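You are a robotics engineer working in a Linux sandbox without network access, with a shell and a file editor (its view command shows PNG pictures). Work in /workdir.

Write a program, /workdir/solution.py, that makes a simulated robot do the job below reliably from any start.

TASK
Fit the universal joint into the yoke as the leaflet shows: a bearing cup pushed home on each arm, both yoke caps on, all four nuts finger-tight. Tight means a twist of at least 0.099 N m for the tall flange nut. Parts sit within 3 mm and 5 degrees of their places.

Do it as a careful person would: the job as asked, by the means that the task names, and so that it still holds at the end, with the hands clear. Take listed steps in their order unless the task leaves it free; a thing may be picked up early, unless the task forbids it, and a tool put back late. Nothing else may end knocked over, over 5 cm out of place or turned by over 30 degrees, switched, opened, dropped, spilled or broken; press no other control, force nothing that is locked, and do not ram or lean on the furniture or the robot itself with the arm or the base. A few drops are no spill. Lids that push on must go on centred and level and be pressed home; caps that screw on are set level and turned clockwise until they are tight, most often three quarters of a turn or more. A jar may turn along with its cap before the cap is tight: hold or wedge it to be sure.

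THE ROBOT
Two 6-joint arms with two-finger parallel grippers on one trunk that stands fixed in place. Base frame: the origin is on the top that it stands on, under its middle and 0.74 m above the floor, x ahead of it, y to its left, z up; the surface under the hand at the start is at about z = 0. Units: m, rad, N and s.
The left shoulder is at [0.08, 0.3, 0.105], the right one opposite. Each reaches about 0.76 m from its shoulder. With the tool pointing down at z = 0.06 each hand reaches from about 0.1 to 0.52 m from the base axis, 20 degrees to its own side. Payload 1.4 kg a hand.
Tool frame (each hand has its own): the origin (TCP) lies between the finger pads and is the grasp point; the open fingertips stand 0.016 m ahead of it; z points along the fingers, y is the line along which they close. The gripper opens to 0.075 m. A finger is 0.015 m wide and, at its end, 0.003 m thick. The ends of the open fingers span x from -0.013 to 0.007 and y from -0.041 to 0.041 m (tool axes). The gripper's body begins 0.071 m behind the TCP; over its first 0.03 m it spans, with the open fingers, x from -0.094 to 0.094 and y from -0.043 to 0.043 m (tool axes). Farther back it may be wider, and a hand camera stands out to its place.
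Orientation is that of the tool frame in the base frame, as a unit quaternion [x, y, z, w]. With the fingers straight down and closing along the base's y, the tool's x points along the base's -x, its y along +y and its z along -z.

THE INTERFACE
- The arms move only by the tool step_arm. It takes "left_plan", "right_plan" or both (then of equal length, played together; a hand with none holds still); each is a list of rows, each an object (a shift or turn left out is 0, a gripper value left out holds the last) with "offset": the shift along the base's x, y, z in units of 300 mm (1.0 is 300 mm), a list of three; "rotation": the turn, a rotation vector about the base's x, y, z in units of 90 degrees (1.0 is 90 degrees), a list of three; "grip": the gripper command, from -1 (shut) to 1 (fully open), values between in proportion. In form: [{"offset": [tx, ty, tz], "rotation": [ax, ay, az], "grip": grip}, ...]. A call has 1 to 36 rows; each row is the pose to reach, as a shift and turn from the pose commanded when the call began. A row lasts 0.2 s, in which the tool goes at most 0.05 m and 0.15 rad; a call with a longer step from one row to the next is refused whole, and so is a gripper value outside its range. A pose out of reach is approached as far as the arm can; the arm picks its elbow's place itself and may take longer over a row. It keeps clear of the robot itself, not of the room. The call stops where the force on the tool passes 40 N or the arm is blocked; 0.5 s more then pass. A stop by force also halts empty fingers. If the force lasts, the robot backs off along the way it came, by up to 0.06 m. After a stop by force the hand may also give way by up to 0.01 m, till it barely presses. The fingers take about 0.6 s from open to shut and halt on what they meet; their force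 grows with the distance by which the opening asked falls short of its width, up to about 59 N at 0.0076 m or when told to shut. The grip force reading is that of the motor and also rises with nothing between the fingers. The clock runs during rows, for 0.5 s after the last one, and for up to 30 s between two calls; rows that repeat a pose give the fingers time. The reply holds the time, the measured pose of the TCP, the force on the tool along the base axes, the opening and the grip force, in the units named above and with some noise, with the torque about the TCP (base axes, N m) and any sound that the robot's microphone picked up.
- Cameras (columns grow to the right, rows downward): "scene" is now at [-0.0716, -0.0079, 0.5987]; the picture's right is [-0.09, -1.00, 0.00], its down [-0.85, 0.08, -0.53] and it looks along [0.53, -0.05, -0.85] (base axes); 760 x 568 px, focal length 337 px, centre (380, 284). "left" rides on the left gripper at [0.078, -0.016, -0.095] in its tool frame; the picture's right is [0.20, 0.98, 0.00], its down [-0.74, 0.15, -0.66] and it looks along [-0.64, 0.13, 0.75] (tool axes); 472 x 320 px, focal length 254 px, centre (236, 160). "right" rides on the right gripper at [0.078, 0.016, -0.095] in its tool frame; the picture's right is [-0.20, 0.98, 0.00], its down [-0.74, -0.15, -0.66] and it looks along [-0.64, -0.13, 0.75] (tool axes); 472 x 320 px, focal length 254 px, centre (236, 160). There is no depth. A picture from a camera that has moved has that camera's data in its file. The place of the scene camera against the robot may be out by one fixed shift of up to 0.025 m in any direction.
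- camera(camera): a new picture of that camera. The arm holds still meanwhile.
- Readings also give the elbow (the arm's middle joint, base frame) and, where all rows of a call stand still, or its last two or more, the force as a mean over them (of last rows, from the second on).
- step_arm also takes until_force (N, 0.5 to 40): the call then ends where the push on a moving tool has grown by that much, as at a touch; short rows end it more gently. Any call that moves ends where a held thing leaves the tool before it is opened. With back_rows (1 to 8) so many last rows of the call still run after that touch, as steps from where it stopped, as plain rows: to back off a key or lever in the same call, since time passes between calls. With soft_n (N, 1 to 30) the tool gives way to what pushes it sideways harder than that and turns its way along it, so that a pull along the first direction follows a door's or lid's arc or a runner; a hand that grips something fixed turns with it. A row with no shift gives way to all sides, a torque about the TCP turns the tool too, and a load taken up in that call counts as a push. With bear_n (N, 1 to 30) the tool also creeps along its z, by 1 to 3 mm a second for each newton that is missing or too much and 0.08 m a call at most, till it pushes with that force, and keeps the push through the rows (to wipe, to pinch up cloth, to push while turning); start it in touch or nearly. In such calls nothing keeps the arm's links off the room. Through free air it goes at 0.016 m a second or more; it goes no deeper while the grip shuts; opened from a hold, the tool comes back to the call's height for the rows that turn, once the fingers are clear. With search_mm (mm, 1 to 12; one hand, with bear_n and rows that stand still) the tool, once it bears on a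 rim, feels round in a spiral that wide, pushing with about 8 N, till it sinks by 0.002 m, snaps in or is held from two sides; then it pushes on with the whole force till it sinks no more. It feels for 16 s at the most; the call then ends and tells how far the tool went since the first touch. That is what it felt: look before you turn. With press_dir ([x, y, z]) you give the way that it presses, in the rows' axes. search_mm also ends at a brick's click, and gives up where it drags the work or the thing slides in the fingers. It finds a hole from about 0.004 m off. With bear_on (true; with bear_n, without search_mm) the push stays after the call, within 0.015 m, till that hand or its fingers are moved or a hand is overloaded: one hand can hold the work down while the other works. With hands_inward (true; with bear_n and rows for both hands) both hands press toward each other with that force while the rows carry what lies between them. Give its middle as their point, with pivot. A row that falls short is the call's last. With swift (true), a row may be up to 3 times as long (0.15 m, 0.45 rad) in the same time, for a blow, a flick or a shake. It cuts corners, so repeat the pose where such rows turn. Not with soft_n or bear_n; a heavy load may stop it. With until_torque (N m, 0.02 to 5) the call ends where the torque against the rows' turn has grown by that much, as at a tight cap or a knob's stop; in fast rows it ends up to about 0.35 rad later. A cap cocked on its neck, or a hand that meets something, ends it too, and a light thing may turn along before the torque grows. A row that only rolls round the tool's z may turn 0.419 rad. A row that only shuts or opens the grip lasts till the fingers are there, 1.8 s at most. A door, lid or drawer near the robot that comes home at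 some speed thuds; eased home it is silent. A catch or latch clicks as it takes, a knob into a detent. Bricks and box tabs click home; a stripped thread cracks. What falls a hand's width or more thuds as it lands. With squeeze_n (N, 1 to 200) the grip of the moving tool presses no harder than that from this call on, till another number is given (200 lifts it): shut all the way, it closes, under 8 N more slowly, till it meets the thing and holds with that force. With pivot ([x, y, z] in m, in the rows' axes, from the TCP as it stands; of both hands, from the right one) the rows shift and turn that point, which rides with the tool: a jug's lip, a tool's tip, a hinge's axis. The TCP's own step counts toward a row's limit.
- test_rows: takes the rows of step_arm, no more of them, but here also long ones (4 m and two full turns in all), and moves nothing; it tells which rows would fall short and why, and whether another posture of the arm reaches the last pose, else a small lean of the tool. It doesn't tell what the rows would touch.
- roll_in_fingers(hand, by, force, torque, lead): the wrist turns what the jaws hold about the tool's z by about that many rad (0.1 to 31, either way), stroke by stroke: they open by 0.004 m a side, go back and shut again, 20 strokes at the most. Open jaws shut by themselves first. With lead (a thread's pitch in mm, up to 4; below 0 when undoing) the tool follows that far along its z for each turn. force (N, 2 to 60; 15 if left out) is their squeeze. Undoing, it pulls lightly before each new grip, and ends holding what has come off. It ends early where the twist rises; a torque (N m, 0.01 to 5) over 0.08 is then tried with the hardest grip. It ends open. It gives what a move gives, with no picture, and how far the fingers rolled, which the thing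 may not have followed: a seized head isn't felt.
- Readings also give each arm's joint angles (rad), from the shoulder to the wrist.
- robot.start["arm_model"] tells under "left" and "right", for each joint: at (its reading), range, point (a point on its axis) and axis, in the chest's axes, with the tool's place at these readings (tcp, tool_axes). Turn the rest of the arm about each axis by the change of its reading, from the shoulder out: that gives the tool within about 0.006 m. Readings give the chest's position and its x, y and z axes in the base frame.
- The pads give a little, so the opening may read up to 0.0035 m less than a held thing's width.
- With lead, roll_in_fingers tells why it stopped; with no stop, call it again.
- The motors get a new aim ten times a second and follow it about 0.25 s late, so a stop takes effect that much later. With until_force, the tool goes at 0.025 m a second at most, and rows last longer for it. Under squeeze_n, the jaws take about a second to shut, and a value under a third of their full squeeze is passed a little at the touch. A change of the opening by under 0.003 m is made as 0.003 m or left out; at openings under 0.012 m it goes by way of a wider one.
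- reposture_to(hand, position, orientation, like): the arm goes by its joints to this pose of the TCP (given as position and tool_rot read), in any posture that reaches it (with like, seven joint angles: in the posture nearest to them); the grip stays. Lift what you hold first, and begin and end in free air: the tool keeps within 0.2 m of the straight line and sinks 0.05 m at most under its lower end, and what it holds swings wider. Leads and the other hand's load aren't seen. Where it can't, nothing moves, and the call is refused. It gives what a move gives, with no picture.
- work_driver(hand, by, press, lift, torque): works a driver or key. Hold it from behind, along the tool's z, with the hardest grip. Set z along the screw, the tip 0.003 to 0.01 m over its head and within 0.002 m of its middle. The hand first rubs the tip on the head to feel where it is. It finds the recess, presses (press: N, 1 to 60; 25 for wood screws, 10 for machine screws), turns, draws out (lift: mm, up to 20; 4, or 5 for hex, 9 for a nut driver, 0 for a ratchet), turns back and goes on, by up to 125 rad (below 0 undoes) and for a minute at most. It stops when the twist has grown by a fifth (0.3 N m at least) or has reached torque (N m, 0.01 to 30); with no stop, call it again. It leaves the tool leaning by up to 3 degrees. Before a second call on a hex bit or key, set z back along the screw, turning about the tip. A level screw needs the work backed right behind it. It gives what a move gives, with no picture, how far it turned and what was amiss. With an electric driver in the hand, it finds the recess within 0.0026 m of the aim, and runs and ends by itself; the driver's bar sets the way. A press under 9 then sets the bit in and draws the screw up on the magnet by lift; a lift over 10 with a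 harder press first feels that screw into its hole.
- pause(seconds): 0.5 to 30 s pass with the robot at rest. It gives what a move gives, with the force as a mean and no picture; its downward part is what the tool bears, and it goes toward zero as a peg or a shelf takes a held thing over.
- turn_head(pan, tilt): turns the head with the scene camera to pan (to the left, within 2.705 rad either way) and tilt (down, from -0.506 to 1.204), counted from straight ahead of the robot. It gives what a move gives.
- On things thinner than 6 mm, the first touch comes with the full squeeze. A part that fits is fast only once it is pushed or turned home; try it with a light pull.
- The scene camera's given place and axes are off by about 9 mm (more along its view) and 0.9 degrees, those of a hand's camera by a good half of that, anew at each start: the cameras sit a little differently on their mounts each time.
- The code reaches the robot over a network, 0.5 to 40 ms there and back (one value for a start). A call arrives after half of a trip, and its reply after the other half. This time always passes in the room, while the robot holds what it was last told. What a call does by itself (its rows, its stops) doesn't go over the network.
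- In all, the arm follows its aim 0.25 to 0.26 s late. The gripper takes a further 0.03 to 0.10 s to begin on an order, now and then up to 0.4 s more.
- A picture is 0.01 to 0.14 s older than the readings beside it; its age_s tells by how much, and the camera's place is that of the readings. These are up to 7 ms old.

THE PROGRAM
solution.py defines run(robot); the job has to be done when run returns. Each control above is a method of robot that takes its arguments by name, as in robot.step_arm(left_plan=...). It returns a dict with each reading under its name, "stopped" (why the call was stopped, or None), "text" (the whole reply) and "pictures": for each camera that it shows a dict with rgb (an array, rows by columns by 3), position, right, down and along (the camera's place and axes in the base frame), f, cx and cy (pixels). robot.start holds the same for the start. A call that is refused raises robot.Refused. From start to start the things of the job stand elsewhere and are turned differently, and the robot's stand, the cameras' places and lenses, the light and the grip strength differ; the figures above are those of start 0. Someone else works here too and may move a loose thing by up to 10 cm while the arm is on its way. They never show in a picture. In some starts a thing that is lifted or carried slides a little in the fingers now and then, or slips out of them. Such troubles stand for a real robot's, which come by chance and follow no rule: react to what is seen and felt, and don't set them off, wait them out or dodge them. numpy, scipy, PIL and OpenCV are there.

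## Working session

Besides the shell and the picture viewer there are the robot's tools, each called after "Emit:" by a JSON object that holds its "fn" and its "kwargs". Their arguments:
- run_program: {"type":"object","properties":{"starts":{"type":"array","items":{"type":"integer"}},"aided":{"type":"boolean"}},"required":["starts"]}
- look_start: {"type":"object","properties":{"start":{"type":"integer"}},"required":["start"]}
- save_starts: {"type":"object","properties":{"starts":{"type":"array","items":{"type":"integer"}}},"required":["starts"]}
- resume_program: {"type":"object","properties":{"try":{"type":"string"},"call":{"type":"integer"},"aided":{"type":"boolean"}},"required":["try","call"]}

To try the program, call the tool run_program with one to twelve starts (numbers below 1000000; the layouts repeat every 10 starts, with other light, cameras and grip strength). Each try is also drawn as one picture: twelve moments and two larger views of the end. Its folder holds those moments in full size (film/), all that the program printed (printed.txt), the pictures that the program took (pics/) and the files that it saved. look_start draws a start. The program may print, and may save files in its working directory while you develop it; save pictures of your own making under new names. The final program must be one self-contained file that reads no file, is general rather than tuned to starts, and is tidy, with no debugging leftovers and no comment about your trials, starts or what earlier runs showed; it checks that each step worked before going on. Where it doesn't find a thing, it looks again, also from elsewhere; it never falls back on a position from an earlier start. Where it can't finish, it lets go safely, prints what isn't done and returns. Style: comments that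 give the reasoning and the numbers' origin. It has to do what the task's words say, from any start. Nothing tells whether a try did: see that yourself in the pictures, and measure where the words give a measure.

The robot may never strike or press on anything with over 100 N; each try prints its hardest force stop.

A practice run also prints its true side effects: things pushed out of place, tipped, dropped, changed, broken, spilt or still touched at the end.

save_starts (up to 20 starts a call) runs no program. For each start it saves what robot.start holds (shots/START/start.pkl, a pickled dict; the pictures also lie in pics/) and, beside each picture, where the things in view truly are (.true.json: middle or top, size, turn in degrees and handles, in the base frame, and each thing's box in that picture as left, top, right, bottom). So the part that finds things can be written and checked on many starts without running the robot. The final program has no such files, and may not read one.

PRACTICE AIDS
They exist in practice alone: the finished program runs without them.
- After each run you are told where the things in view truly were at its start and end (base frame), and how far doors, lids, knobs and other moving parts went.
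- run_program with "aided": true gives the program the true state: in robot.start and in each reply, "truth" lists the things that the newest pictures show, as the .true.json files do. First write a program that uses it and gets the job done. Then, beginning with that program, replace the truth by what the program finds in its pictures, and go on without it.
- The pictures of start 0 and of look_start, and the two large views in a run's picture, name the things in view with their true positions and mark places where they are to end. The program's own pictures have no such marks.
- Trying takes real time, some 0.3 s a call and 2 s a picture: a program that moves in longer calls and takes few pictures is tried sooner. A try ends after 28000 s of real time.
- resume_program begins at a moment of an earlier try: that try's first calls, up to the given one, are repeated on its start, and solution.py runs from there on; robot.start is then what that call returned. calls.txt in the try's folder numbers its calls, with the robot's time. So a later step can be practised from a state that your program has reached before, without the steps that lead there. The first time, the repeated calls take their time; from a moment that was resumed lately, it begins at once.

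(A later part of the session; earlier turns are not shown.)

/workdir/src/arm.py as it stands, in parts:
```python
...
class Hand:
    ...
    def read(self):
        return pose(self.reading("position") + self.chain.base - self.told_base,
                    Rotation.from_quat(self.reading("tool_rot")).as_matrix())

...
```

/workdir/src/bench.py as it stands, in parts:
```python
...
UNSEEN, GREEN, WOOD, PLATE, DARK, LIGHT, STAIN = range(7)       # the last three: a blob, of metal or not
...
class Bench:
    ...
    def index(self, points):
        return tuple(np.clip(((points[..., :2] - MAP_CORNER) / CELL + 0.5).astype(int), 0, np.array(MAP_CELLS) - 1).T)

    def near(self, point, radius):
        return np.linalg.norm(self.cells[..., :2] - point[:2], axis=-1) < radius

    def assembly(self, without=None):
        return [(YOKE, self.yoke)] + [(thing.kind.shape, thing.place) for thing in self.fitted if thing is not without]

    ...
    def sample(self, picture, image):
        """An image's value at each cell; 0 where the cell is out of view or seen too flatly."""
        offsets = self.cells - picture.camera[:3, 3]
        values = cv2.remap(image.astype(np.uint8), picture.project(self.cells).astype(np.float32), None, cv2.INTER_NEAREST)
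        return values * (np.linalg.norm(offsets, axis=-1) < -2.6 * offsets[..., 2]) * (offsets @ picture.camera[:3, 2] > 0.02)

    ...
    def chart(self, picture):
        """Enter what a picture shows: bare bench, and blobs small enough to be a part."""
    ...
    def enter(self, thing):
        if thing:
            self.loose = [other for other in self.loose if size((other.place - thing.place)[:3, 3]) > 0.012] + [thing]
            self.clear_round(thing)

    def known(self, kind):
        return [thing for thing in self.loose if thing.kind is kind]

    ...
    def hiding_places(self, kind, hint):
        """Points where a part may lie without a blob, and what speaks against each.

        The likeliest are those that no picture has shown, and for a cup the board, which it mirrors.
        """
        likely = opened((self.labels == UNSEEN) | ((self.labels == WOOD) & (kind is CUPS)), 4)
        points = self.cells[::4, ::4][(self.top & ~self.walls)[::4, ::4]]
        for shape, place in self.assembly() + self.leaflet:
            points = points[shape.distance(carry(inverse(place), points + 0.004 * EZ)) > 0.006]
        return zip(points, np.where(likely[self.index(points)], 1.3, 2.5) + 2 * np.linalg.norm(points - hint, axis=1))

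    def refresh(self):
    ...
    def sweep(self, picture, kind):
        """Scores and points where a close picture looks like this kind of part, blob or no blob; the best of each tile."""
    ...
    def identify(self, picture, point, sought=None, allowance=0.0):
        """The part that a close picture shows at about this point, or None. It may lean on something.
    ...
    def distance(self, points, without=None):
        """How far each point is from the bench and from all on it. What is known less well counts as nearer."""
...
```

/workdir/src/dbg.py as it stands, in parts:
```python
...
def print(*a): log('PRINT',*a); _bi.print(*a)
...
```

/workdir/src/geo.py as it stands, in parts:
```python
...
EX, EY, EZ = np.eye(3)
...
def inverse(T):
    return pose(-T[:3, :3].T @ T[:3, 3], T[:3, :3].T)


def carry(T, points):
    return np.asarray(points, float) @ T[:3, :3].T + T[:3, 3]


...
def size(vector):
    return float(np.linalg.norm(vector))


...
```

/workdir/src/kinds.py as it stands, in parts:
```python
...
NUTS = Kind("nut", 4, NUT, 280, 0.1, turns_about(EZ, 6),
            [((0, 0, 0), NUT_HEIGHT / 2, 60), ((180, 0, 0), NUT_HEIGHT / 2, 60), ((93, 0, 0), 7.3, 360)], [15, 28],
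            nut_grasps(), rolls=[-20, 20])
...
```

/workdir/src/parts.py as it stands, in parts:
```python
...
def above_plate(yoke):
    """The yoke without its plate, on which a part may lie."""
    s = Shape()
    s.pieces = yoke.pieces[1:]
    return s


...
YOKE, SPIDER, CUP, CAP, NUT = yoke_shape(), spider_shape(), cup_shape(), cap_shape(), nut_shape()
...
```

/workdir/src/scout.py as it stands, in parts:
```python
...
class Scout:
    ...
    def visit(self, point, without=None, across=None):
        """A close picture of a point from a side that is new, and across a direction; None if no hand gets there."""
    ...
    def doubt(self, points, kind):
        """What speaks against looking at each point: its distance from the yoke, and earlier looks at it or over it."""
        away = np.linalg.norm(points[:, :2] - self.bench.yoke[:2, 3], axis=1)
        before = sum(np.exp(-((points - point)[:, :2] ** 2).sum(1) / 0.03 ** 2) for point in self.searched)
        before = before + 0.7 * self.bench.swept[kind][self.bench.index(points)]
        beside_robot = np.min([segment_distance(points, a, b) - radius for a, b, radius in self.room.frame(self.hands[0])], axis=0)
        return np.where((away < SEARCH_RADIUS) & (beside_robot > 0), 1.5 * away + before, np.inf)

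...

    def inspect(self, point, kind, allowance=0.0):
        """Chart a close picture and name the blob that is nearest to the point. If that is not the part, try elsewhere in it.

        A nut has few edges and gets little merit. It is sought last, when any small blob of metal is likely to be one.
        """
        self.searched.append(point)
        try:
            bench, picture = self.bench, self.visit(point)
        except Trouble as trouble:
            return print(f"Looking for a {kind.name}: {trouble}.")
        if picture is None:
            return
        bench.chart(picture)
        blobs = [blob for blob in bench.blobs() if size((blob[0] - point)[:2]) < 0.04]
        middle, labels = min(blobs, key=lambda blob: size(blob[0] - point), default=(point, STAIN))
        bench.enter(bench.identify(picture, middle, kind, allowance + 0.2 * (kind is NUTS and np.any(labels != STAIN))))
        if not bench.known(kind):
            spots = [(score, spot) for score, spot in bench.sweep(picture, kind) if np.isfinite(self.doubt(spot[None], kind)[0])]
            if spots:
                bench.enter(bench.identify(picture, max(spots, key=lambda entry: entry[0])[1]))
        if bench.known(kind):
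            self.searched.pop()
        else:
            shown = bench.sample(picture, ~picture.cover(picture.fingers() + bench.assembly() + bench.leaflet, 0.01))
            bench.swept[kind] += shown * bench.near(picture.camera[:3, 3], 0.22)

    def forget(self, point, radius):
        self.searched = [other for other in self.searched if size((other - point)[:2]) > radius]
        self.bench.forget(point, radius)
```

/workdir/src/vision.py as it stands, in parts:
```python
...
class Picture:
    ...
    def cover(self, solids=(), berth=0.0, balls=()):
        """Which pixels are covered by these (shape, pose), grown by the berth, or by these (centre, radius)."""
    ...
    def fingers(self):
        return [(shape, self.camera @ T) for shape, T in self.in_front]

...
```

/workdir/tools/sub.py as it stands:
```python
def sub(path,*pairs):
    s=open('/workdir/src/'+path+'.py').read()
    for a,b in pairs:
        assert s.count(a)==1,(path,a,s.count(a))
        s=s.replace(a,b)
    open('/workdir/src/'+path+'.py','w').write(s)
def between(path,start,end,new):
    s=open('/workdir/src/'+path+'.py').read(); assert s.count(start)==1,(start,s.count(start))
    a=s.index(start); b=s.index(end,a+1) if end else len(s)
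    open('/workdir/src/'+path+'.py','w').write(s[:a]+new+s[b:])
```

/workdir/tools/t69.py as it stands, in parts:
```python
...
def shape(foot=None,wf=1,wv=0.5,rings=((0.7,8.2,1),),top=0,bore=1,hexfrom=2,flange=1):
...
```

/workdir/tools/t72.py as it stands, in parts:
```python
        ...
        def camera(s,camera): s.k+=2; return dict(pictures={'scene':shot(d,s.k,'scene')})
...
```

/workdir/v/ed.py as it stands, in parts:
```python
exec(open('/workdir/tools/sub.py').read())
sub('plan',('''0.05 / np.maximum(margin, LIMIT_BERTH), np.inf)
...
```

```bash
cd /workdir && cat > v/e.py <<'EOF'
exec(open('/workdir/tools/sub.py').read())
sub('bench',
('''        The likeliest are those that no picture has shown, and for a cup the board, which it mirrors.
''','''        The likeliest are those that no picture has shown, the yoke's shaded plate, and for a cup the board, which it mirrors.
'''),
('''        for shape, place in self.assembly() + self.leaflet:
            points = points[shape.distance(carry(inverse(place), points + 0.004 * EZ)) > 0.006]
        return zip(points, np.where(likely[self.index(points)], 1.3, 2.5) + 2 * np.linalg.norm(points - hint, axis=1))
''','''        for shape, place in self.above_plate() + self.leaflet:
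            points = points[shape.distance(carry(inverse(place), points + 0.004 * EZ)) > 0.006]
        likely = likely[self.index(points)] | (YOKE.distance(carry(inverse(self.yoke), points)) < 0)
        return zip(points, np.where(likely, 1.3, 2.5) + 2 * np.linalg.norm(points - hint, axis=1))
'''))
between('scout','    def inspect(','    def forget(','''    def inspect(self, point, kind, allowance=0.0):
        """Chart a close picture and name the blob that is nearest to the point. If that is not the part, try elsewhere in it.

        A nut has few edges and gets little merit. It is sought last, when any small blob of metal is likely to be one.
        """
        self.searched.append(point)
        try:
            bench, picture = self.bench, self.visit(point + 0.006 * EZ)     # above the plate, which would hide it
        except Trouble as trouble:
            return print(f"Looking for a {kind.name}: {trouble}.")
        if picture is None:
            return
        bench.chart(picture)
        blobs = [blob for blob in bench.blobs() if size((blob[0] - point)[:2]) < 0.04]
        middle, labels = min(blobs, key=lambda blob: size(blob[0] - point), default=(point, STAIN))
        bench.enter(bench.identify(picture, middle, kind, allowance + 0.2 * (kind is NUTS and np.any(labels != STAIN))))
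        if not bench.known(kind):
            spots = [spot for _, spot in sorted(bench.sweep(picture, kind), key=lambda entry: -entry[0])
                     if np.isfinite(self.doubt(spot[None], kind)[0])]
            for spot in [point] + spots[:2]:
                if not bench.known(kind) and size((spot - middle)[:2]) > 0.01:
                    bench.enter(bench.identify(picture, spot))
        if bench.known(kind):
            self.searched.pop()
        else:
            shown = bench.sample(picture, ~picture.cover(picture.fingers() + bench.above_plate() + bench.leaflet, 0.01))
            bench.swept[kind] += shown * bench.near(picture.camera[:3, 3], 0.22)

''')
EOF
python3 v/e.py; cat src/plan.py; sed -n '/def inspect/,/def forget/p' src/scout.py | head -8; cat src/dbg.py | head -80
```

```text
# ---------------------------------------------------------------- room to move

class Room:
    """The arms among the things. One works at a time, while the other waits."""

    def __init__(self, hands, bench):
        self.hands, self.bench = hands, bench
        self.failures = []      # (hand, tool pose) that did not get the work on
        self.stoppages = []     # the balls of an arm where a move of it was stopped
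        self.leeway = 0.0       # by how much a pose may brush things; the wrist is soft, and yields to a light touch
        self.chance = np.random.default_rng(0)

    def frame(self, hand):
        """The robot's standing parts as rods (end, end, radius): the mast with its foot, and the arms' feet.

        They are 5 to 10 mm fuller than they look, since the arm's own control ends a move about there.
        """
        middle = hand.chain.base - hand.told_base
        rods = [(middle, (0, 0, -10), (0, 0, 30), 62), (middle, (-4, 0, 40), (-4, 0, 83), 47), (middle, (0, 0, 104), (-160, 0, 560), 28)]
        for foot in (middle + one.told_base for one in self.hands):
            rods += [(foot, (6, -76, 42), (6, 76, 42), 43), (foot, (0, 0, 60), (0, 0, 105), 50)]
        return [(origin + np.array(a) * MM, origin + np.array(b) * MM, radius * MM) for origin, a, b, radius in rods]

    def parked(self, hand):
        """The other arm as rods. It may be 5 degrees off its readings, so they grow fuller toward its hand."""
        other = self.hands[hand is self.hands[0]]
        (_, shoulder, elbow, end, wrist, _), axes, tool = other.chain.hinges(other.from_motors(other.home))
        corner = elbow + 0.17 * (end - elbow) - 0.2 * np.cross(axes[2], end - elbow)
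        body, tips, camera = carry(tool, [(-0.044, 0, -0.07), (0, 0, -0.01), other.mount[:3, 3]])
        return [(shoulder, elbow, 0.072), (corner, end, 0.09), (wrist, wrist - 0.083 * axes[4], 0.08),
                (end, body, 0.1), (body, tips, 0.11), (body, camera, 0.07)]

    def outline(self):
        """Balls that cover the robot in a picture, with a berth for what is not known of its pose."""
        balls = [(centre, radius + 0.025) for a, b, radius in self.frame(self.hands[0]) if b[2] < 0.2 for centre in np.linspace(a, b, 3)]
        for hand in self.hands:
            (centres,), radii = hand.balls(hand.joints)
            balls += zip(centres, radii + 0.04)
        return balls

    def clearance(self, hand, joints, width, load=None, without=None):
        """For each posture: the least distance of the arm, its fingers and a load (shape, pose in the hand)."""
        hinges, _, tools = hand.chain.hinges(np.reshape(joints, (-1, 6)))
        centres, radii = hand.balls(joints, width)
        skin = finger_points(width)
        if load:
            skin = np.vstack([skin, carry(load[1], load[0].corners[::1 + len(load[0].corners) // 60])])
        points = np.concatenate([carry_each(tools, skin), centres], 1)
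        radii = np.r_[np.zeros(len(skin)), radii]
        room = self.bench.distance(points.reshape(-1, 3), without).reshape(points.shape[:2]) - radii
        some = np.r_[0:len(skin):5, len(skin):len(radii) - 4]       # not the upper arm, which starts in its own foot
        own = [segment_distance(points[:, some], a, b) - radius - radii[some] for a, b, radius in self.frame(hand) + self.parked(hand)]
        some, shoulder, elbow = some[:-7], hinges[:, 1, None], hinges[:, 2, None]
        own += [segment_distance(points[:, some], shoulder, end) - radius - radii[some] for end, radius in ((shoulder, 0.053), (elbow, 0.038))]
        own += [np.linalg.norm(centres - stopped, axis=-1).max(1, keepdims=True) - 0.02 for stopped in self.stoppages]
        return np.min([room.min(1)] + [distance.min(1) for distance in own], axis=0)

    def waiting_posture(self, hand):
        """A hand waits out of the other's way, and so far from all things that it comes and goes without brushing them."""
        turns = grid(np.arange(-20, 60, 10) * np.sign(hand.chain.base[1]), (0, -12, -24), (0, -12, -24), [0], [0], [0]) * DEG
        ways = hand.motors + np.linspace(0, 1, 8)[:, None, None] * turns
        clear, margin = self.clearance(hand, ways, OPENING).reshape(8, -1), hand.margin(ways)
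        free = (clear.min(0) >= np.minimum(clear[0], 0.02)) & (margin[-1] >= np.minimum(margin[0], 0.15))
        away = np.linalg.norm((hand.chain.tool(ways[-1]) - self.bench.yoke)[:, :2, 3], axis=1)
        merits = np.minimum(away, 0.33) + 3 * np.minimum(clear[-1], 0.04) - 0.05 * np.linalg.norm(turns, axis=1)
        return ways[-1, np.where(free, merits, -np.inf).argmax()]

    def risk(self, hand, tools, widths, without=None, thorough=True):
        """What speaks against each tool pose: 1 for a berth of 1.2 mm; infinite where it can't be taken."""
        joints = hand.chain.solve(tools)
        margin, widths = hand.margin(joints), np.broadcast_to(widths, np.shape(tools)[:-2])
        risk = np.where(margin > LIMIT_BERTH, 0.05 / np.maximum(margin, LIMIT_BERTH), np.inf)
        risk += 4 * (joints[..., 0] * np.sign(hand.chain.base[1]) < -105 * DEG)     # the way there leads past the mast
        for width in np.unique(widths) if thorough else ():
            some = np.isfinite(risk) & (widths == width)
            if some.any():
                chunks = np.array_split(joints[some], 1 + some.sum() // 500)
                clear = np.concatenate([self.clearance(hand, chunk, width, without=without) for chunk in chunks]) + self.leeway
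                risk[some] += np.where(clear > 0.4 * MM, 1.2 * MM / np.maximum(clear, 0.4 * MM), np.inf)
        for failed, place in self.failures if thorough else ():
            apart = np.linalg.norm((np.asarray(tools) - place)[..., :3, :] * [0.06, 0.06, 0.06, 1], axis=(-1, -2))
            risk += 1.5 * (failed is hand) * np.exp(-(apart / 0.04) ** 2)
        return risk

    def route(self, hand, goal, width, load, berth):
        """Postures close together, and their clearances, from where the hand is to the goal; or None.

        The shortest way through random postures near the straight one and above it. A leg is only checked
        once a way uses it; if it is blocked, legs that pass near that spot become dearer. Near the two ends
        the way need not be clearer than they are.
        """
        start, chance = hand.joints, self.chance
        ends = hand.chain.tool(np.array([start, goal]))[:, :3, 3]
        ends_clear = self.clearance(hand, [start, goal], width, load)

        def spare(joints):
            clear = self.clearance(hand, joints, width, load)
            away = np.linalg.norm(hand.chain.tool(joints)[:, None, :3, 3] - ends, axis=-1)
            return clear, clear - np.minimum(berth, (ends_clear - MM + 7 * min(berth, 0.016) * away).min(1))

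        def marked(joints):
            return np.c_[joints * [0.2, 0.15, 0.12, 0.08, 0.08, 0.05], hand.chain.tool(joints)[:, :3, 3]]

        shares = np.clip(chance.uniform(-0.5, 1.5, (400, 1)), 0, 1)
        noise = chance.normal(size=(400, 6)) * [0.15, 0.35, 0.35, 0.3, 0.1, 0.15] * chance.uniform(0.1, 1.3, (400, 1))
        noise[::2, 1:3] = -1.5 * np.abs(noise[::2, 1:3])        # shoulder back and elbow open: both lift the hand
        raised = hand.chain.solve([pose(z * EZ) @ hand.chain.tool(end) for end in (start, goal) for z in (0.02, 0.05, 0.09)])
        nodes = np.vstack([raised[np.isfinite(raised).all(1)], start + shares * (goal - start) + noise])
        nodes = hand.from_motors(np.clip(hand.to_motors(nodes), *(hand.chain.limits + [[0.07], [-0.07]])))
        nodes = np.vstack([start, goal, nodes[spare(nodes)[1] > 0][:140]])
        marks = marked(nodes)
        lengths = np.linalg.norm(marks[:, None] - marks, axis=-1)
        costs, legs = lengths * (1 + 0.5 * lengths) + 0.08, {}
        for _ in range(150):
            total, before = dijkstra(costs, indices=1, return_predecessors=True)
            if not np.isfinite(total[0]):
                break
            a, way = 0, []
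            while a != 1:
                b = before[a]
                if (a, b) not in legs:
                    joints = np.linspace(nodes[a], nodes[b], 2 + int(lengths[a, b] / 0.008))[1:]
                    clear, room = spare(joints)
                    if room.min() < 0:
                        passing = segment_distance(marked(joints)[room.argmin()], marks[:, None], marks)
                        costs += (costs > 0) * 0.15 * np.exp(-(passing / 0.04) ** 2)
                        costs[a, b] = costs[b, a] = 0       # no leg
                        break
                    legs[a, b] = joints, clear
                way.append(legs[a, b])
                a = b
            else:
                return tuple(np.concatenate(column) for column in zip(*way))
        return None

    def way(self, hand, goal, width, load):
        berth = 0.016 if hand.calibrated else 0.04
        for share in (1, 0.5, 0.25):
            way = self.route(hand, goal, width, load, share * berth)
            if way:
                return way
        raise Trouble("there is no clear way")

    def follow(self, hand, joints, clear):
        """Go along a way, slowly where things are near. After a stop, go back some 60 mm of it."""
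        places, rows, last = hand.chain.tool(joints), [], hand.place
        for k in range(len(joints) - 1):
            step, pace = gap(last, places[k + 1]), np.clip(clear[max(k - 3, 0):k + 5].min(), 0.012, 0.042)
            if size(step[:3]) > pace or size(step[3:]) > 0.138:
                rows.append(joints[k])
                last = places[k]
        ending = hand.run(rows + [joints[-1]] * 2)
        if ending:
            self.stoppages.append(hand.balls(hand.joints)[0])
            reached = np.linalg.norm(joints - hand.joints, axis=1).argmin()
            hand.run(list(joints[reached::-3][:5]))
            raise Trouble(ending)

    def travel(self, hand, goal, width=None, load=None):
        """Go to a posture round all that is in the way. The fingers go to the width as soon as they have room for it."""
        def room_for_fingers(joints):
            return np.min([self.clearance(hand, joints, one) for one in np.linspace(hand.width, width, 5)], axis=0)

        if width is not None and abs(width - hand.width) > 2 * MM:
            if room_for_fingers(hand.joints)[0] < 5 * MM:
                joints, clear = self.way(hand, goal, hand.width, None)
                count = 1 + np.minimum(room_for_fingers(joints), 0.008).argmax()
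                self.follow(hand, joints[:count], clear[:count])
            hand.open_to(width)
        self.follow(hand, *self.way(hand, goal, hand.width, load))

    def views(self, hand, point, distances=(0.17, 0.21, 0.26)):
        """Tool poses whose camera has the point in the clear part of its picture, over the fingers; and costs.

        Near and steep views are best: in a flat one, things hide each other and seem to lie farther off.
        """
        ray = hand.mount[:3, :3] @ unit([0, -math.tan(16 * DEG), 1])
        options = grid(np.arange(0, 360, 20) * DEG, np.arange(-15, 46, 15) * DEG, np.arange(-40, 41, 20) * DEG, distances)
        axes = np.array([hanging(yaw, pitch) @ turn(lean * EX) for yaw, pitch, lean, _ in options])
        tools = np.array([pose(point - R @ (hand.mount[:3, 3] + ray * d), R) for R, d in zip(axes, options[:, 3])])
        costs = self.risk(hand, tools, OPENING, thorough=False) + 8 * (options[:, 3] - distances[0]) + 4 * (1 + (axes @ ray)[:, 2]) ** 2
        index = np.flatnonzero(np.isfinite(costs))
        if len(index):
            spare = self.clearance(hand, hand.chain.solve(tools[index]), OPENING) - (0.008 if hand.calibrated else 0.03)
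            costs[index] += np.where(spare > 0, 0.006 / np.maximum(spare, 1e-4), np.inf)
        return tools[np.isfinite(costs)], costs[np.isfinite(costs)]


# ---------------------------------------------------------------- choosing grasps

HOVER = pose(0.035 * EZ)        # from this far up a part is approached, and so far it is lifted
STOP_COST = 2.5                 # of putting a part down to take it anew
SHOVE = 0.06                    # how far a part is pushed along the bench when it lies too close to something
DEAD_COST = 25                  # of a stop from which no way goes on
GUESS = 1.0                     # what the things near a stop are taken to add to its risk, till it is examined
SPARE, SLACK = 0.014, 0.006     # how much wider than a part the fingers open on the bench, and in the yoke


class Goal:
    """A place in the yoke. The part comes in against the way out, which is given in the seat's frame.

    Distances along it (mm): at lead the part is still free, within catch it stays when let go, and
    the hand lets go at one of the shorts. On the way in it sways by so many mm along the seat's axes.
    """

    def __init__(self, name, kind, seat, way_out, lead, catch, shorts, sway):
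        self.name, self.kind, self.seat, self.way_out = name, kind, seat, np.array(way_out, float)
        self.lead, self.catch, self.shorts, self.sway = lead * MM, catch * MM, np.array(shorts) * MM, np.array(sway) * MM
        self.thing, self.pushes, self.done = None, 0, False     # the part in this place, once there is one
        self.rejected = None        # a part that lies wrongly in it, and is to be taken out

    def spare(self, thing):
        return SLACK if thing and thing is self.rejected else SPARE


class Choice:
    """A hand, its pose in the part's frame, and where the part is then: a pose, or a distance short of the seat."""

    def __init__(self, cost, hand=None, grasp=None, width=None, place=None, short=None):
        self.cost, self.hand, self.grasp, self.width, self.place, self.short = cost, hand, grasp, width, place, short


def cheapest(choices):
    return min(choices, key=lambda choice: choice.cost, default=Choice(np.inf))


def least(costs):
    """The index of the lowest cost in a table."""
    return np.unravel_index(np.argmin(costs), np.shape(costs))


class Planner:
    """The least risky way of a part to its seat: straight, or by stops on the bench where it is taken anew.

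    Stops hand a part over to the other arm, turn it round, or turn it over. There are too many to examine
    them all, so they are judged by reach alone until the best way leads over them.
    """

    def __init__(self, room, goal, seat):
        self.room, self.goal, self.kind, self.seat = room, goal, goal.kind, seat
        self.direct = np.array([self.seat_risks(hand, self.kind.grasps).min((0, 2)) for hand in room.hands])
        self.ahead = self.direct        # by hand and grasp, the cost still to come
        self.onward = None              # the same by stop
        self.spots = self.moves = self.stops = None
        self.table, self.examined = None, set()     # risks by hand, tilt, stop and grasp; and which are more than a guess

    def risks(self, hand, grasps, place, moves, spare, **options):
        """Risks by move (a level one, of the part at this place), by grasp and by the part's symmetry."""
< truncated lines 251-252 >
...es(2 * len(FINGER_SKIN))].T, axis=-1)
        slant, body = np.abs(holds[..., 2, 1]), hand.body(0.03)
        some = (holds[..., 2, 2] < -0.45) & (slant < 0.55) & (lowest > MM + slant * grasps.widths[:, None] / 2)
        some &= np.min(holds[..., 2, :3] @ body[:, :3].T + holds[..., 2, 3:] - body[:, 3], axis=-1) > MM
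        widths = np.minimum(grasps.widths + spare, OPENING)[np.nonzero(some)[0]]
        table = np.full((len(moves),) + some.shape, np.inf, np.float32)
        table[:, some] = self.room.risk(hand, np.array(moves)[:, None] @ holds[some], widths, **options)
        return table + 2.5 * slant.astype(np.float32) + grasps.costs[:, None].astype(np.float32) / 2

    def seat_risks(self, hand, grasps):
        """A cup that the camera sees square from the side shows its distance only to 4 mm: too roughly to go on its arm."""
        goal, out = self.goal, self.seat[:3, :3] @ self.goal.way_out
        risks = self.risks(hand, grasps, self.seat, [pose(out * d) for d in (*goal.shorts, goal.lead)], SLACK, without=goal.rejected)
        on_the_way = np.maximum.accumulate(risks[::-1])[:0:-1]
        side_on = np.exp(-(grasps.poses[:, :1, :3] @ SIGHT / 0.25) ** 2) * (self.kind is CUPS)
        return on_the_way + 0.04 * goal.shorts[:, None, None] / MM + 5 * side_on + 0.4 * (not hand.calibrated)

    def bench_risks(self, hand, grasps, place, without=None):
        """The yoke and what is in it may overhang the fingers' way down, and hide the part from the hand's camera."""
        heights = np.linspace(0, HOVER[2, 3], 4 if size((place - self.seat)[:2, 3]) < 0.12 else 2)
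        risks = self.risks(hand, grasps, place, [pose(z * EZ) for z in heights], self.goal.spare(without), without=without).max(0)
        some = np.isfinite(risks)
        eyes = (place @ self.kind.symmetries @ grasps.poses[:, None] @ hand.mount)[some][:, :3, 3]
        risks[some] += 3 * in_the_way(self.room.bench.assembly(), place[:3, 3], eyes, 0.004)
        return risks

    def pick(self, thing, place=None):
        """The grasp to begin with, for a part where it lies or at another place."""
        grasps, hands, place = self.kind.grasps, self.room.hands, thing.place if place is None else place
        risks = np.array([self.bench_risks(hand, grasps, place, thing) + 0.4 * (not hand.calibrated) for hand in hands])
        if np.min(risks + self.ahead[..., None]) > STOP_COST + 2:
            self.consider_stops()
        for _ in range(300):
            h, g, s = least(risks + self.ahead[..., None])
            if not np.isfinite(risks[h, g, s]) or self.holds_good(h, g):
                break
        return Choice(risks[h, g, s] + self.ahead[h, g], hands[h], self.kind.symmetries[s] @ grasps.poses[g], grasps.widths[g])

    def shove(self, thing, best):
        """A push along the bench after which a part is easier to take, if there is one that beats the best grasp."""
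        room, corners, middle = self.room, carry(thing.place, self.kind.shape.corners), thing.place[:3, 3]
        ground, skins, lanes = corners[:, 2].min(), carry_each(SHOVES, finger_points(0)), []
        for way in circle((0, 0, 0), EZ, SHOVE, 24, arc=(-7.5, 352.5)):
            swept = np.maximum(corners, (-9, -9, ground + 0.005)) + np.linspace(0.2, 1, 6)[:, None, None] * way
            if room.bench.distance(swept.reshape(-1, 3), thing).min() + room.leeway > MM:
                nearer = unit(way) @ unit(self.seat[:3, 3] - middle)
                lanes.append((STOP_COST + self.pick(thing, pose(way) @ thing.place).cost - 0.5 * nearer, way))
        for afterwards, way in sorted(lanes, key=lambda lane: lane[0]):
            if afterwards + 0.3 > best.cost:
                break
            # The tips start 4 mm up, and the foremost point of the fingers 6 mm behind the part.
            ahead = np.where(skins[..., 2] < corners[:, 2].max() - ground, skins @ unit(way), 0).max(1)
            back = ahead[ahead < 0.016, None] + 0.006 - ((corners - middle) @ unit(way)).min()
            tools = SHOVES[ahead < 0.016]
            tools[:, :3, 3] += np.r_[middle[:2], ground + 0.004] - back * unit(way)
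            for hand in room.hands:
                risks = room.risk(hand, tools, 0.0) + 50 * (back[:, 0] - back.min()) + 1 + tools[:, 2, 2] + 0.4 * (not hand.calibrated)
                some = np.argsort(risks)[:60]
                later = room.risk(hand, np.array([HOVER, pose(way / 2), pose(way)])[:, None] @ tools[some], 0.0, thing).max(0)
                best = cheapest([best] + [Choice(afterwards + cost, hand, place=tool, short=way)
                                          for cost, tool in zip((risks[some] + later) / 2, tools[some])])
        return best

    def consider_stops(self):
        """Clear spots near the yoke, 45 mm apart, with each rest and yaw."""
        if self.spots is not None:
            return
        bench, self.spots = self.room.bench, []
        clear = bench.cells[::3, ::3][(distance_from(bench.labels != GREEN) > self.kind.shape.reach + 0.022)[::3, ::3]] * [1, 1, 0]
        while len(clear) and len(self.spots) < 40:
            self.spots.append(clear[np.linalg.norm(clear - bench.yoke[:3, 3], axis=1).argmin()])
            clear = clear[np.linalg.norm(clear - self.spots[-1], axis=1) > 0.045]
        if self.spots:
            self.moves = [np.array([lying_at(spot, yaw) for spot in self.spots for yaw in np.arange(0, period, 30 * DEG)])
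                          for _, period in self.kind.rests]
            self.stops = np.concatenate([moves @ rest for moves, (rest, _) in zip(self.moves, self.kind.rests)])
            self.table = np.array([self.guesses(hand, self.kind.grasps) for hand in self.room.hands])
            self.reckon()

    def guesses(self, hand, grasps):
        """Risks by tilt, stop and grasp, for reach alone."""
        return np.array([np.concatenate([self.risks(hand, grasps.tilted(tilt), rest, moves, SPARE, thorough=False).min(2)
                                         for moves, (rest, _) in zip(self.moves, self.kind.rests)]) + 4 * abs(tilt) + GUESS
                         for tilt in self.kind.tilts])

    def stop_risks(self, hand, grasps, t, k):
        """Risks by grasp and symmetry for a tilt and a stop, with all that stands near."""
        return self.bench_risks(hand, grasps.tilted(self.kind.tilts[t]), self.stops[k]) + 4 * abs(self.kind.tilts[t])

    def reckon(self):
        """The costs to come, over up to three stops."""
        self.ahead, putting = self.direct, self.table.min(1)
        for _ in range(3):
            self.onward = (self.table[:, 0] + self.ahead[:, None]).min((0, 2)) + STOP_COST
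            self.ahead = np.minimum(self.direct, (putting + self.onward[:, None]).min(1))

    def examine(self, h, t, k):
        """Replace a guess by the true risks. False if that was done before."""
        if (h, t, k) in self.examined:
            return False
        self.examined.add((h, t, k))
        self.table[h, t, k] = self.stop_risks(self.room.hands[h], self.kind.grasps, t, k).min(1)
        self.reckon()
        return True

    def holds_good(self, h, g, left=3):
        """Whether the best way on with a hand and grasp rests on no guess. If it does, the first is examined."""
        if not left or self.ahead[h, g] >= self.direct[h, g]:
            return True
        t, k = least(self.table[h, :, :, g] + self.onward)
        return not self.examine(h, t, k) and self.leads_on(k, left - 1)

    def leads_on(self, k, left=2):
        """The same from a stop."""
        h, g = least(self.table[:, 0, k] + self.ahead)
        return not np.isfinite(self.onward[k]) or (not self.examine(h, 0, k) and self.holds_good(h, g, left))

    def put(self, hand, grasp, width, aside):
        """Where to bring a part that is held: to its seat, or to a stop. Aside: to a stop in any case."""
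        held = Grasps([(grasp, round(width, 3), 0.0)])
        risks = self.seat_risks(hand, held)[:, 0]
        short, s = least(risks)
        best = Choice(np.inf if aside else risks[short, s], hand, place=self.kind.symmetries[s], short=self.goal.shorts[short])
        if best.cost > STOP_COST + 1.5:
            self.consider_stops()
        if not self.spots:
            return best
        risks, places = self.guesses(hand, held)[..., 0], {}
        for _ in range(600):
            costs = risks + np.minimum(self.onward, DEAD_COST)
            t, k = least(costs)
            if costs[t, k] >= best.cost:
                break
            if (t, k) not in places:
                true = self.stop_risks(hand, held, t, k)[0]
                risks[t, k] = true.min()
                places[t, k] = self.stops[k] @ self.kind.symmetries[true.argmin()] @ spin(self.kind.tilts[t] * grasp[:3, 1])
            elif self.leads_on(k):
                return Choice(costs[t, k], hand, place=places[t, k])
        return best if np.isfinite(best.cost) else self.release(hand, grasp, width)

    def release(self, hand, grasp, width):
        """A part that fits no rest as it is held is let go of over a clear spot, with the tips 2 mm above it at the least."""
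        choices, width = [], min(width + SPARE, OPENING)
        for yaw, pitch in grid(range(0, 360, 30), range(-30, 46, 15)) * DEG:
            place = pose(axes=hanging(yaw, pitch) @ grasp[:3, :3].T)
            bottom = carry(place, self.kind.shape.corners)[:, 2].min()
            fall = max(bottom - carry(place @ grasp, finger_points(width))[:, 2].min() + 2 * MM, 0)
            places = np.array([pose(spot + (fall - bottom) * EZ) @ place for spot in self.spots])
            risks = self.room.risk(hand, np.array([places, HOVER @ places]) @ grasp, width).max(0)
            choices.append(Choice(DEAD_COST + risks.min() + 0.3 * fall / MM, hand, place=places[risks.argmin()]))
        return cheapest(choices)
    def inspect(self, point, kind, allowance=0.0):
        """Chart a close picture and name the blob that is nearest to the point. If that is not the part, try elsewhere in it.

        A nut has few edges and gets little merit. It is sought last, when any small blob of metal is likely to be one.
        """
        self.searched.append(point)
        try:
            bench, picture = self.bench, self.visit(point + 0.006 * EZ)     # above the plate, which would hide it


# ---- development only: logs, overlays, checkpoints
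import time as _time, traceback as _tb, builtins as _bi
class _P(_pk.Pickler):
    def persistent_id(s,o):
        if o is s.robot: return ('robot',)
        if isinstance(o,type) and globals().get(o.__name__) is o and o.__module__==__name__: return ('g',o.__name__)
        if isinstance(o,(Shape,Kind)):
            for k in ('YOKE','SPIDER','CUP','CAP','NUT','CRADLE','LEAFLET','SPIDERS','CUPS','CAPS','NUTS'):
                if globals()[k] is o: return ('g',k)
            for k,v in FINGERS.items():
                if v is o: return ('f',k)
class _U(_pk.Unpickler):
    def persistent_load(s,i): return s.robot if i[0]=='robot' else globals()[i[1]] if i[0]=='g' else FINGERS[i[1]]
CALLS=[0];_F=[None];_T0=_time.time();_cur=[None]
_out=open('log.txt','w')
def log(*a): _bi.print(f'[{CALLS[0]}]',*a,file=_out,flush=True)
def print(*a): log('PRINT',*a); _bi.print(*a)
def keep(f):
    import gzip
    f.link.rgb=f.link.shot=None; pl,f.planner=f.planner,None; pics=f.link.now.pop('pictures',None); cells=f.bench.cells; f.bench.cells=None; lay=f.bench.layers; f.bench.layers=None
    with gzip.open(f'ck_{CALLS[0]:04d}.pkl','wb') as o:
        p=_P(o);p.robot=f.link.robot;p.dump((CALLS[0],f))
    f.planner=pl; f.bench.cells=cells; f.bench.layers=lay
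    if pics: f.link.now['pictures']=pics
def restore(path,robot):
    import gzip
    with gzip.open(path,'rb') as o:
        u=_U(o);u.robot=robot;CALLS[0],f=u.load()
    f.bench.cells=Bench(f.bench.yoke).cells; f.bench.refresh(); _F[0]=f; f.bench.__dict__.setdefault('swept',Bench(f.bench.yoke).swept)
    f.__dict__.setdefault('searched',[]); f.room.__dict__.setdefault('leeway',0.0); f.room.__dict__.setdefault('stoppages',[]); f.room.__dict__.setdefault('chance',np.random.default_rng(0))
    for g in f.goals: g.__dict__.setdefault('rejected',None)
    if f.goals and not f.goals[0].thing: f.goals[0].rejected=next((t for t in f.bench.loose if t.place[2,3]>0.05),None)
    if not hasattr(f.bench,'firm'):
        f.bench.firm=[g.thing for g in f.goals if g.done and g.kind in (CAPS,NUTS)]
        for g in f.goals:
            if g.done and g.kind is CAPS: g.thing.place=g.seat
    return f
def _name(sh): return next((k for k in ('YOKE','SPIDER','CUP','CAP','NUT') if globals()[k] is sh),'fingers')
def _flush():
    c=_cur[0]
    if c is None: return
    n,pic,rgb,fits,tag=c; _cur[0]=None
    items=[(sh,pic.camera@T) for sh,(T,m) in fits.items()]
    im=draw(pic,items,2,rgb=rgb); cv2.putText(im,f'{n} {tag} '+' '.join(f'{_name(sh)[:3]}{m.share:.2f}' for sh,(T,m) in fits.items()),(3,20),0,0.8,(255,255,0),2)
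    cv2.imwrite(f'd{n:04d}.jpg',im[:,:,::-1],[1,88])
_do=Link.do;_tag=['']
def _logged(self,control,**k):
    r=_do(self,control,**k);CALLS[0]+=1
    if control=='camera': self.shot=dict(r['pictures'][k['camera']]); self.rgb=self.shot['rgb']
    else:
        extra=[l for l in r['text'].split('\n') if l and not l.startswith(('left_','right_','chest','head','t:','left joints allow','right joints allow','stops so far'))]
        if extra or r['stopped']: log('   ',control,r['stopped'],extra)
    return r
Link.do=_logged
_look=Hand.look
def _look2(self,*a,**k):
    _flush(); pic=_look(self,*a,**k); _cur[0]=(CALLS[0],pic,self.link.rgb,{},self.side[0]+' '+_tag[0])
    with open(f'p{CALLS[0]:04d}.pkl','wb') as o: _pk.dump(dict(side=self.side,camera=pic.camera,tool=pic.tool,mount=self.mount,width=self.width,tint=pic.bench_tint,truth=self.link.now.get('truth'),motors=pic.motors,shot={**self.link.shot,'rgb':cv2.imencode('.png',self.link.rgb)[1]}),o)
    return pic
Hand.look=_look2
_fit=Picture.fit
def _fit2(self,pieces,start,expected,*a,**k):
    m=_fit(self,pieces,start,expected,*a,**k); c=_cur[0]
    if c and c[1] is self and pieces[0][0] not in FINGERS.values():
        sh=pieces[0][0]
        if sh not in c[3] or m.share>c[3][sh][1].share: c[3][sh]=(inverse(self.camera)@m.place,m)
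        if _tag[0] not in ('inspect','confirm') or sh is YOKE:
            e=AXIS if sh is YOKE else np.eye(4)
            if not(sh is YOKE and _tag[0]=='calibrate'): log(f'      fit {_name(sh)} {m.share:.2f} n{m.count}',g6(expected@e,m.place@e))
    return m
Picture.fit=_fit2
_LAY={0:(0.225,-0.12),1:(0.225,-0.12),2:(0.274,-0.095),3:(0.227,-0.193),4:(0.275,-0.045),5:(0.275,-0.045),7:(0.275,-0.045),8:(0.275,-0.045),6:(0.225,-0.195),9:(0.275,-0.145)}
def _shift(f):
    y=f.bench.yoke[:2,3]; return np.r_[y-min(map(np.array,_LAY.values()),key=lambda p:size(p-y)),0]
def true_near(f,name,p):
    ts=[t for t in f.link.now.get('truth') or [] if t['name'].endswith(name)]
    if not ts: return ''
    t=min(ts,key=lambda t:size(t['centre']+_shift(f)-p))
```

```bash
cd /workdir && grep -c "did not close" runs/050_*/printed.txt; sed -n 80,160p src/dbg.py; cat tools/lg.sh tools/ds.py; grep -n "did not close" runs/050_*/log.txt | cut -c1-150
```

```text
runs/050_start100/printed.txt:0
runs/050_start101/printed.txt:0
runs/050_start102/printed.txt:0
runs/050_start103/printed.txt:0
runs/050_start104/printed.txt:0
runs/050_start105/printed.txt:0
runs/050_start106/printed.txt:0
runs/050_start107/printed.txt:0
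runs/050_start108/printed.txt:0
runs/050_start109/printed.txt:0
runs/050_start110/printed.txt:1
runs/050_start111/printed.txt:0
    t=min(ts,key=lambda t:size(t['centre']+_shift(f)-p))
    return f"truth {fmt((t['centre']+_shift(f)-p)*1e3,0)} y{t['yaw']} t{t['tilt']}"
def yo(T): return p6(inverse(_F[0].bench.yoke)@T)
def _d(x):
    if isinstance(x,Hand): return x.side
    if isinstance(x,Goal): return x.name
    if isinstance(x,Kind): return x.name
    if isinstance(x,Thing): return f'{x.kind.name}{p6(x.place)} '+true_near(_F[0],x.kind.name,x.place[:3,3])
    if isinstance(x,Choice): return f'Choice({x.cost:.1f} {x.hand and x.hand.side} w={x.width} short={x.short} '+(f'grasp{p6(x.grasp)}' if x.grasp is not None else '')+(f' place{p6(x.place)}' if x.place is not None else '')+')'
    if isinstance(x,np.ndarray): return p6(x) if x.shape==(4,4) else fmt(x*1e3) if x.size<=12 else 'array'
    if isinstance(x,float): return f'{x:.4f}'
    return '' if isinstance(x,(Picture,list)) or x is None else str(x)
def trace(cls,name,tag=False,after=None,before=None,args=True):
    old=getattr(cls,name)
    def new(self,*a,**k):
        t=_time.process_time(); was=_tag[0]
        if before: before(self,*a)
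        if tag: _tag[0]=name; log(f'> {name}',*map(_d,a),f't={_F[0].link.now["t"]} real={_time.time()-_T0:.0f}')
        try: r=old(self,*a,**k)
        finally: _tag[0]=was
        if not tag: log(f'   {name}',*(map(_d,a) if args else ()),'->',_d(r),f'({_time.process_time()-t:.1f}s)',after(self,r,*a) if after else '')
        elif after: log(f'< {name}',after(self,r,*a))
        return r
    setattr(cls,name,new)
def _state(h,*a): return f'at{p6(h.place)} w={h.width*1e3:.1f} g={h.reading("gripper_force")} F={h.reading("ft_force")} M={h.reading("torque")}'
def _map(f,*a): cv2.imwrite(f'm{CALLS[0]:04d}.png',mapimg(f.bench)[0:660,50:950,::-1]); return ''
for _n in ('pick','put','finish'): trace(Fitter,_n,True,before=lambda f,*a:keep(f))
for _n in ('shove','insert','put_down','push','screw','check','visit','rescan','park','achieve','line_up'): trace(Fitter,_n,True)
trace(Fitter,'work_in',True,after=lambda f,r,*a:_d(r))
trace(Fitter,'survey',True,after=lambda f,r:_map(f)+p6(f.bench.yoke)+' leaflet '+' '.join(p6(T) for _,T in f.bench.leaflet))
trace(Fitter,'inspect',True,after=_map);trace(Fitter,'confirm',True)
trace(Fitter,'calibrate',True,after=lambda f,r,h:_map(f)+f'errors {fmt(h.errors/DEG)} base {fmt((h.chain.base-h.told_base)*1e3)} true {fmt(_shift(f)*1e3)} mount {g6(h.told_mount,h.mount)} {h.mount_share:.2f}')
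trace(Bench,'identify');trace(Planner,'shove');trace(Planner,'put',args=False);trace(Fitter,'find')
_pp=Planner.pick
def _pp2(s,t,place=None):
    r=_pp(s,t,place)
    if place is None and t in s.room.bench.loose: log('   pick',_d(t),'->',_d(r))
    return r
Planner.pick=_pp2
def _merit(cls,name,fn):
    old=getattr(cls,name)
    def new(*a,**k):
        r=old(*a,**k); fn(r,*a); return r
    setattr(cls,name,new)
_merit(Bench,'locate',lambda r,*a:_tag[0]=='pick' and log(f'      locate merit {r[0]:.2f}'))
_merit(Picture,'shows_through',lambda r,pic,sh,T,others:log(f'      through {r:.2f} score {pic.slide(pic.template(single(sh),T,others),0)[0]:.2f} along {abs(unit((T-pic.camera)[:3,3])@_F[0].way_out):.2f}'))
trace(Fitter,'relocate',args=False,after=lambda f,r,pic,t,*a:true_near(f,t.kind.name,r[:3,3]))
def _rel(f,T): return fmt(((T-f.seat)[:3,3]@f.seat[:3,:3])*1e3)
trace(Fitter,'watch',args=False,after=lambda f,r:f'{"" if r.tied else "UNTIED "}held{g6(f.taken,f.held.place)} off seat{_rel(f,r.tool@f.held.place)} '+true_near(f,f.held.kind.name,(r.tool@f.held.place)[:3,3]))
trace(Fitter,'measure',args=False,after=lambda f,r,*a:('' if r is None else f'off seat{_rel(f,r)} ')+true_near(f,f.goal.kind.name,(f.seat if r is None else r)[:3,3]))
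trace(Hand,'glide',args=False,after=lambda h,r,*a:f'miss{g6(a[-1],h.place)} '+_state(h))
trace(Hand,'open_to',after=_state);trace(Hand,'press',args=False,after=lambda h,r,*a:f'{size(a[1]):.1f}N miss{g6(a[0],h.place)} '+_state(h))
trace(Room,'travel',args=False,after=lambda s,r,h,q,*a:f'{h.side} miss{g6(h.chain.tool(q),h.place)} q={fmt(h.joints/DEG,0)} '+_state(h))
_run0=Hand.run
def _run2(h,*a,**k):
    q=h.joints; r=_run0(h,*a,**k)
    if 'until_torque' in k: log(f'   turn {r} by {(h.joints[5]-q[5])/DEG:.0f}',_state(h))
    return r
Hand.run=_run2
_init=Fitter.__init__
def _init2(f,robot):
    if RESUME: f.__dict__.update(restore(RESUME,robot).__dict__); f.link.now.update(robot.start)
    else: _init(f,robot)
    _F[0]=f
Fitter.__init__=_init2
_achieve=Fitter.achieve
def _achieve2(f,g):
    if f.goals.index(g)>=UNTIL: raise Trouble('enough')
    _achieve(f,g)
Fitter.achieve=_achieve2
_run=run
def run(robot):
    try: _run(robot)
    except Exception: print(_tb.format_exc())
    _flush(); log('end t',_F[0].link.now['t'],f'real {_time.time()-_T0:.0f} cpu {_time.process_time():.0f}')
#!/bin/bash
# lg.sh RUNDIR lo hi [pattern to drop]
grep -v "${4:-^\[[0-9]*\]       fit}" /workdir/runs/$1*/log.txt | grep -v "step_arm None ..stops so far[^,]*,[^,]*$" | sed 's/ at\[[^]]*\]//' | awk -F'[][]' -v a=$2 -v b=$3 '$2>=a && $2<=b' | cut -c1-${W:-190}
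import sys,glob,cv2
sys.path.insert(0,'/workdir/tools');from sheet import sheet
# ds.py run[_start] 'lo-hi,n,...' cols scale [crop]
r=sys.argv[1].split('_'); d=glob.glob(f'/workdir/runs/{int(r[0]):03d}_start'+(r[1] if r[1:] else '*'))[0]
fs=[]
for part in sys.argv[2].split(','):
    lo,hi=(part.split('-')*2)[:2] if '-' not in part else part.split('-')
    fs+=[f for f in sorted(glob.glob(d+'/d[0-9]*.jpg')) if int(lo)<=int(f.split('/')[-1][1:5])<=int(hi)]
ims=[cv2.imread(f)[:,:,::-1] for f in fs]
lab=None
if len(sys.argv)>5:
    c=eval(sys.argv[5]);ims=[i[c[1]:c[3],c[0]:c[2]] for i in ims];lab=[f.split('/')[-1][1:-4] for f in fs]
sheet(ims,'/workdir/v/a.png',int(sys.argv[3]),float(sys.argv[4]),lab);print(len(ims))
runs/050_start110/log.txt:301:[129] PRINT Working on the cup of the first saddle: the fingers did not close on the cup as they should.
```

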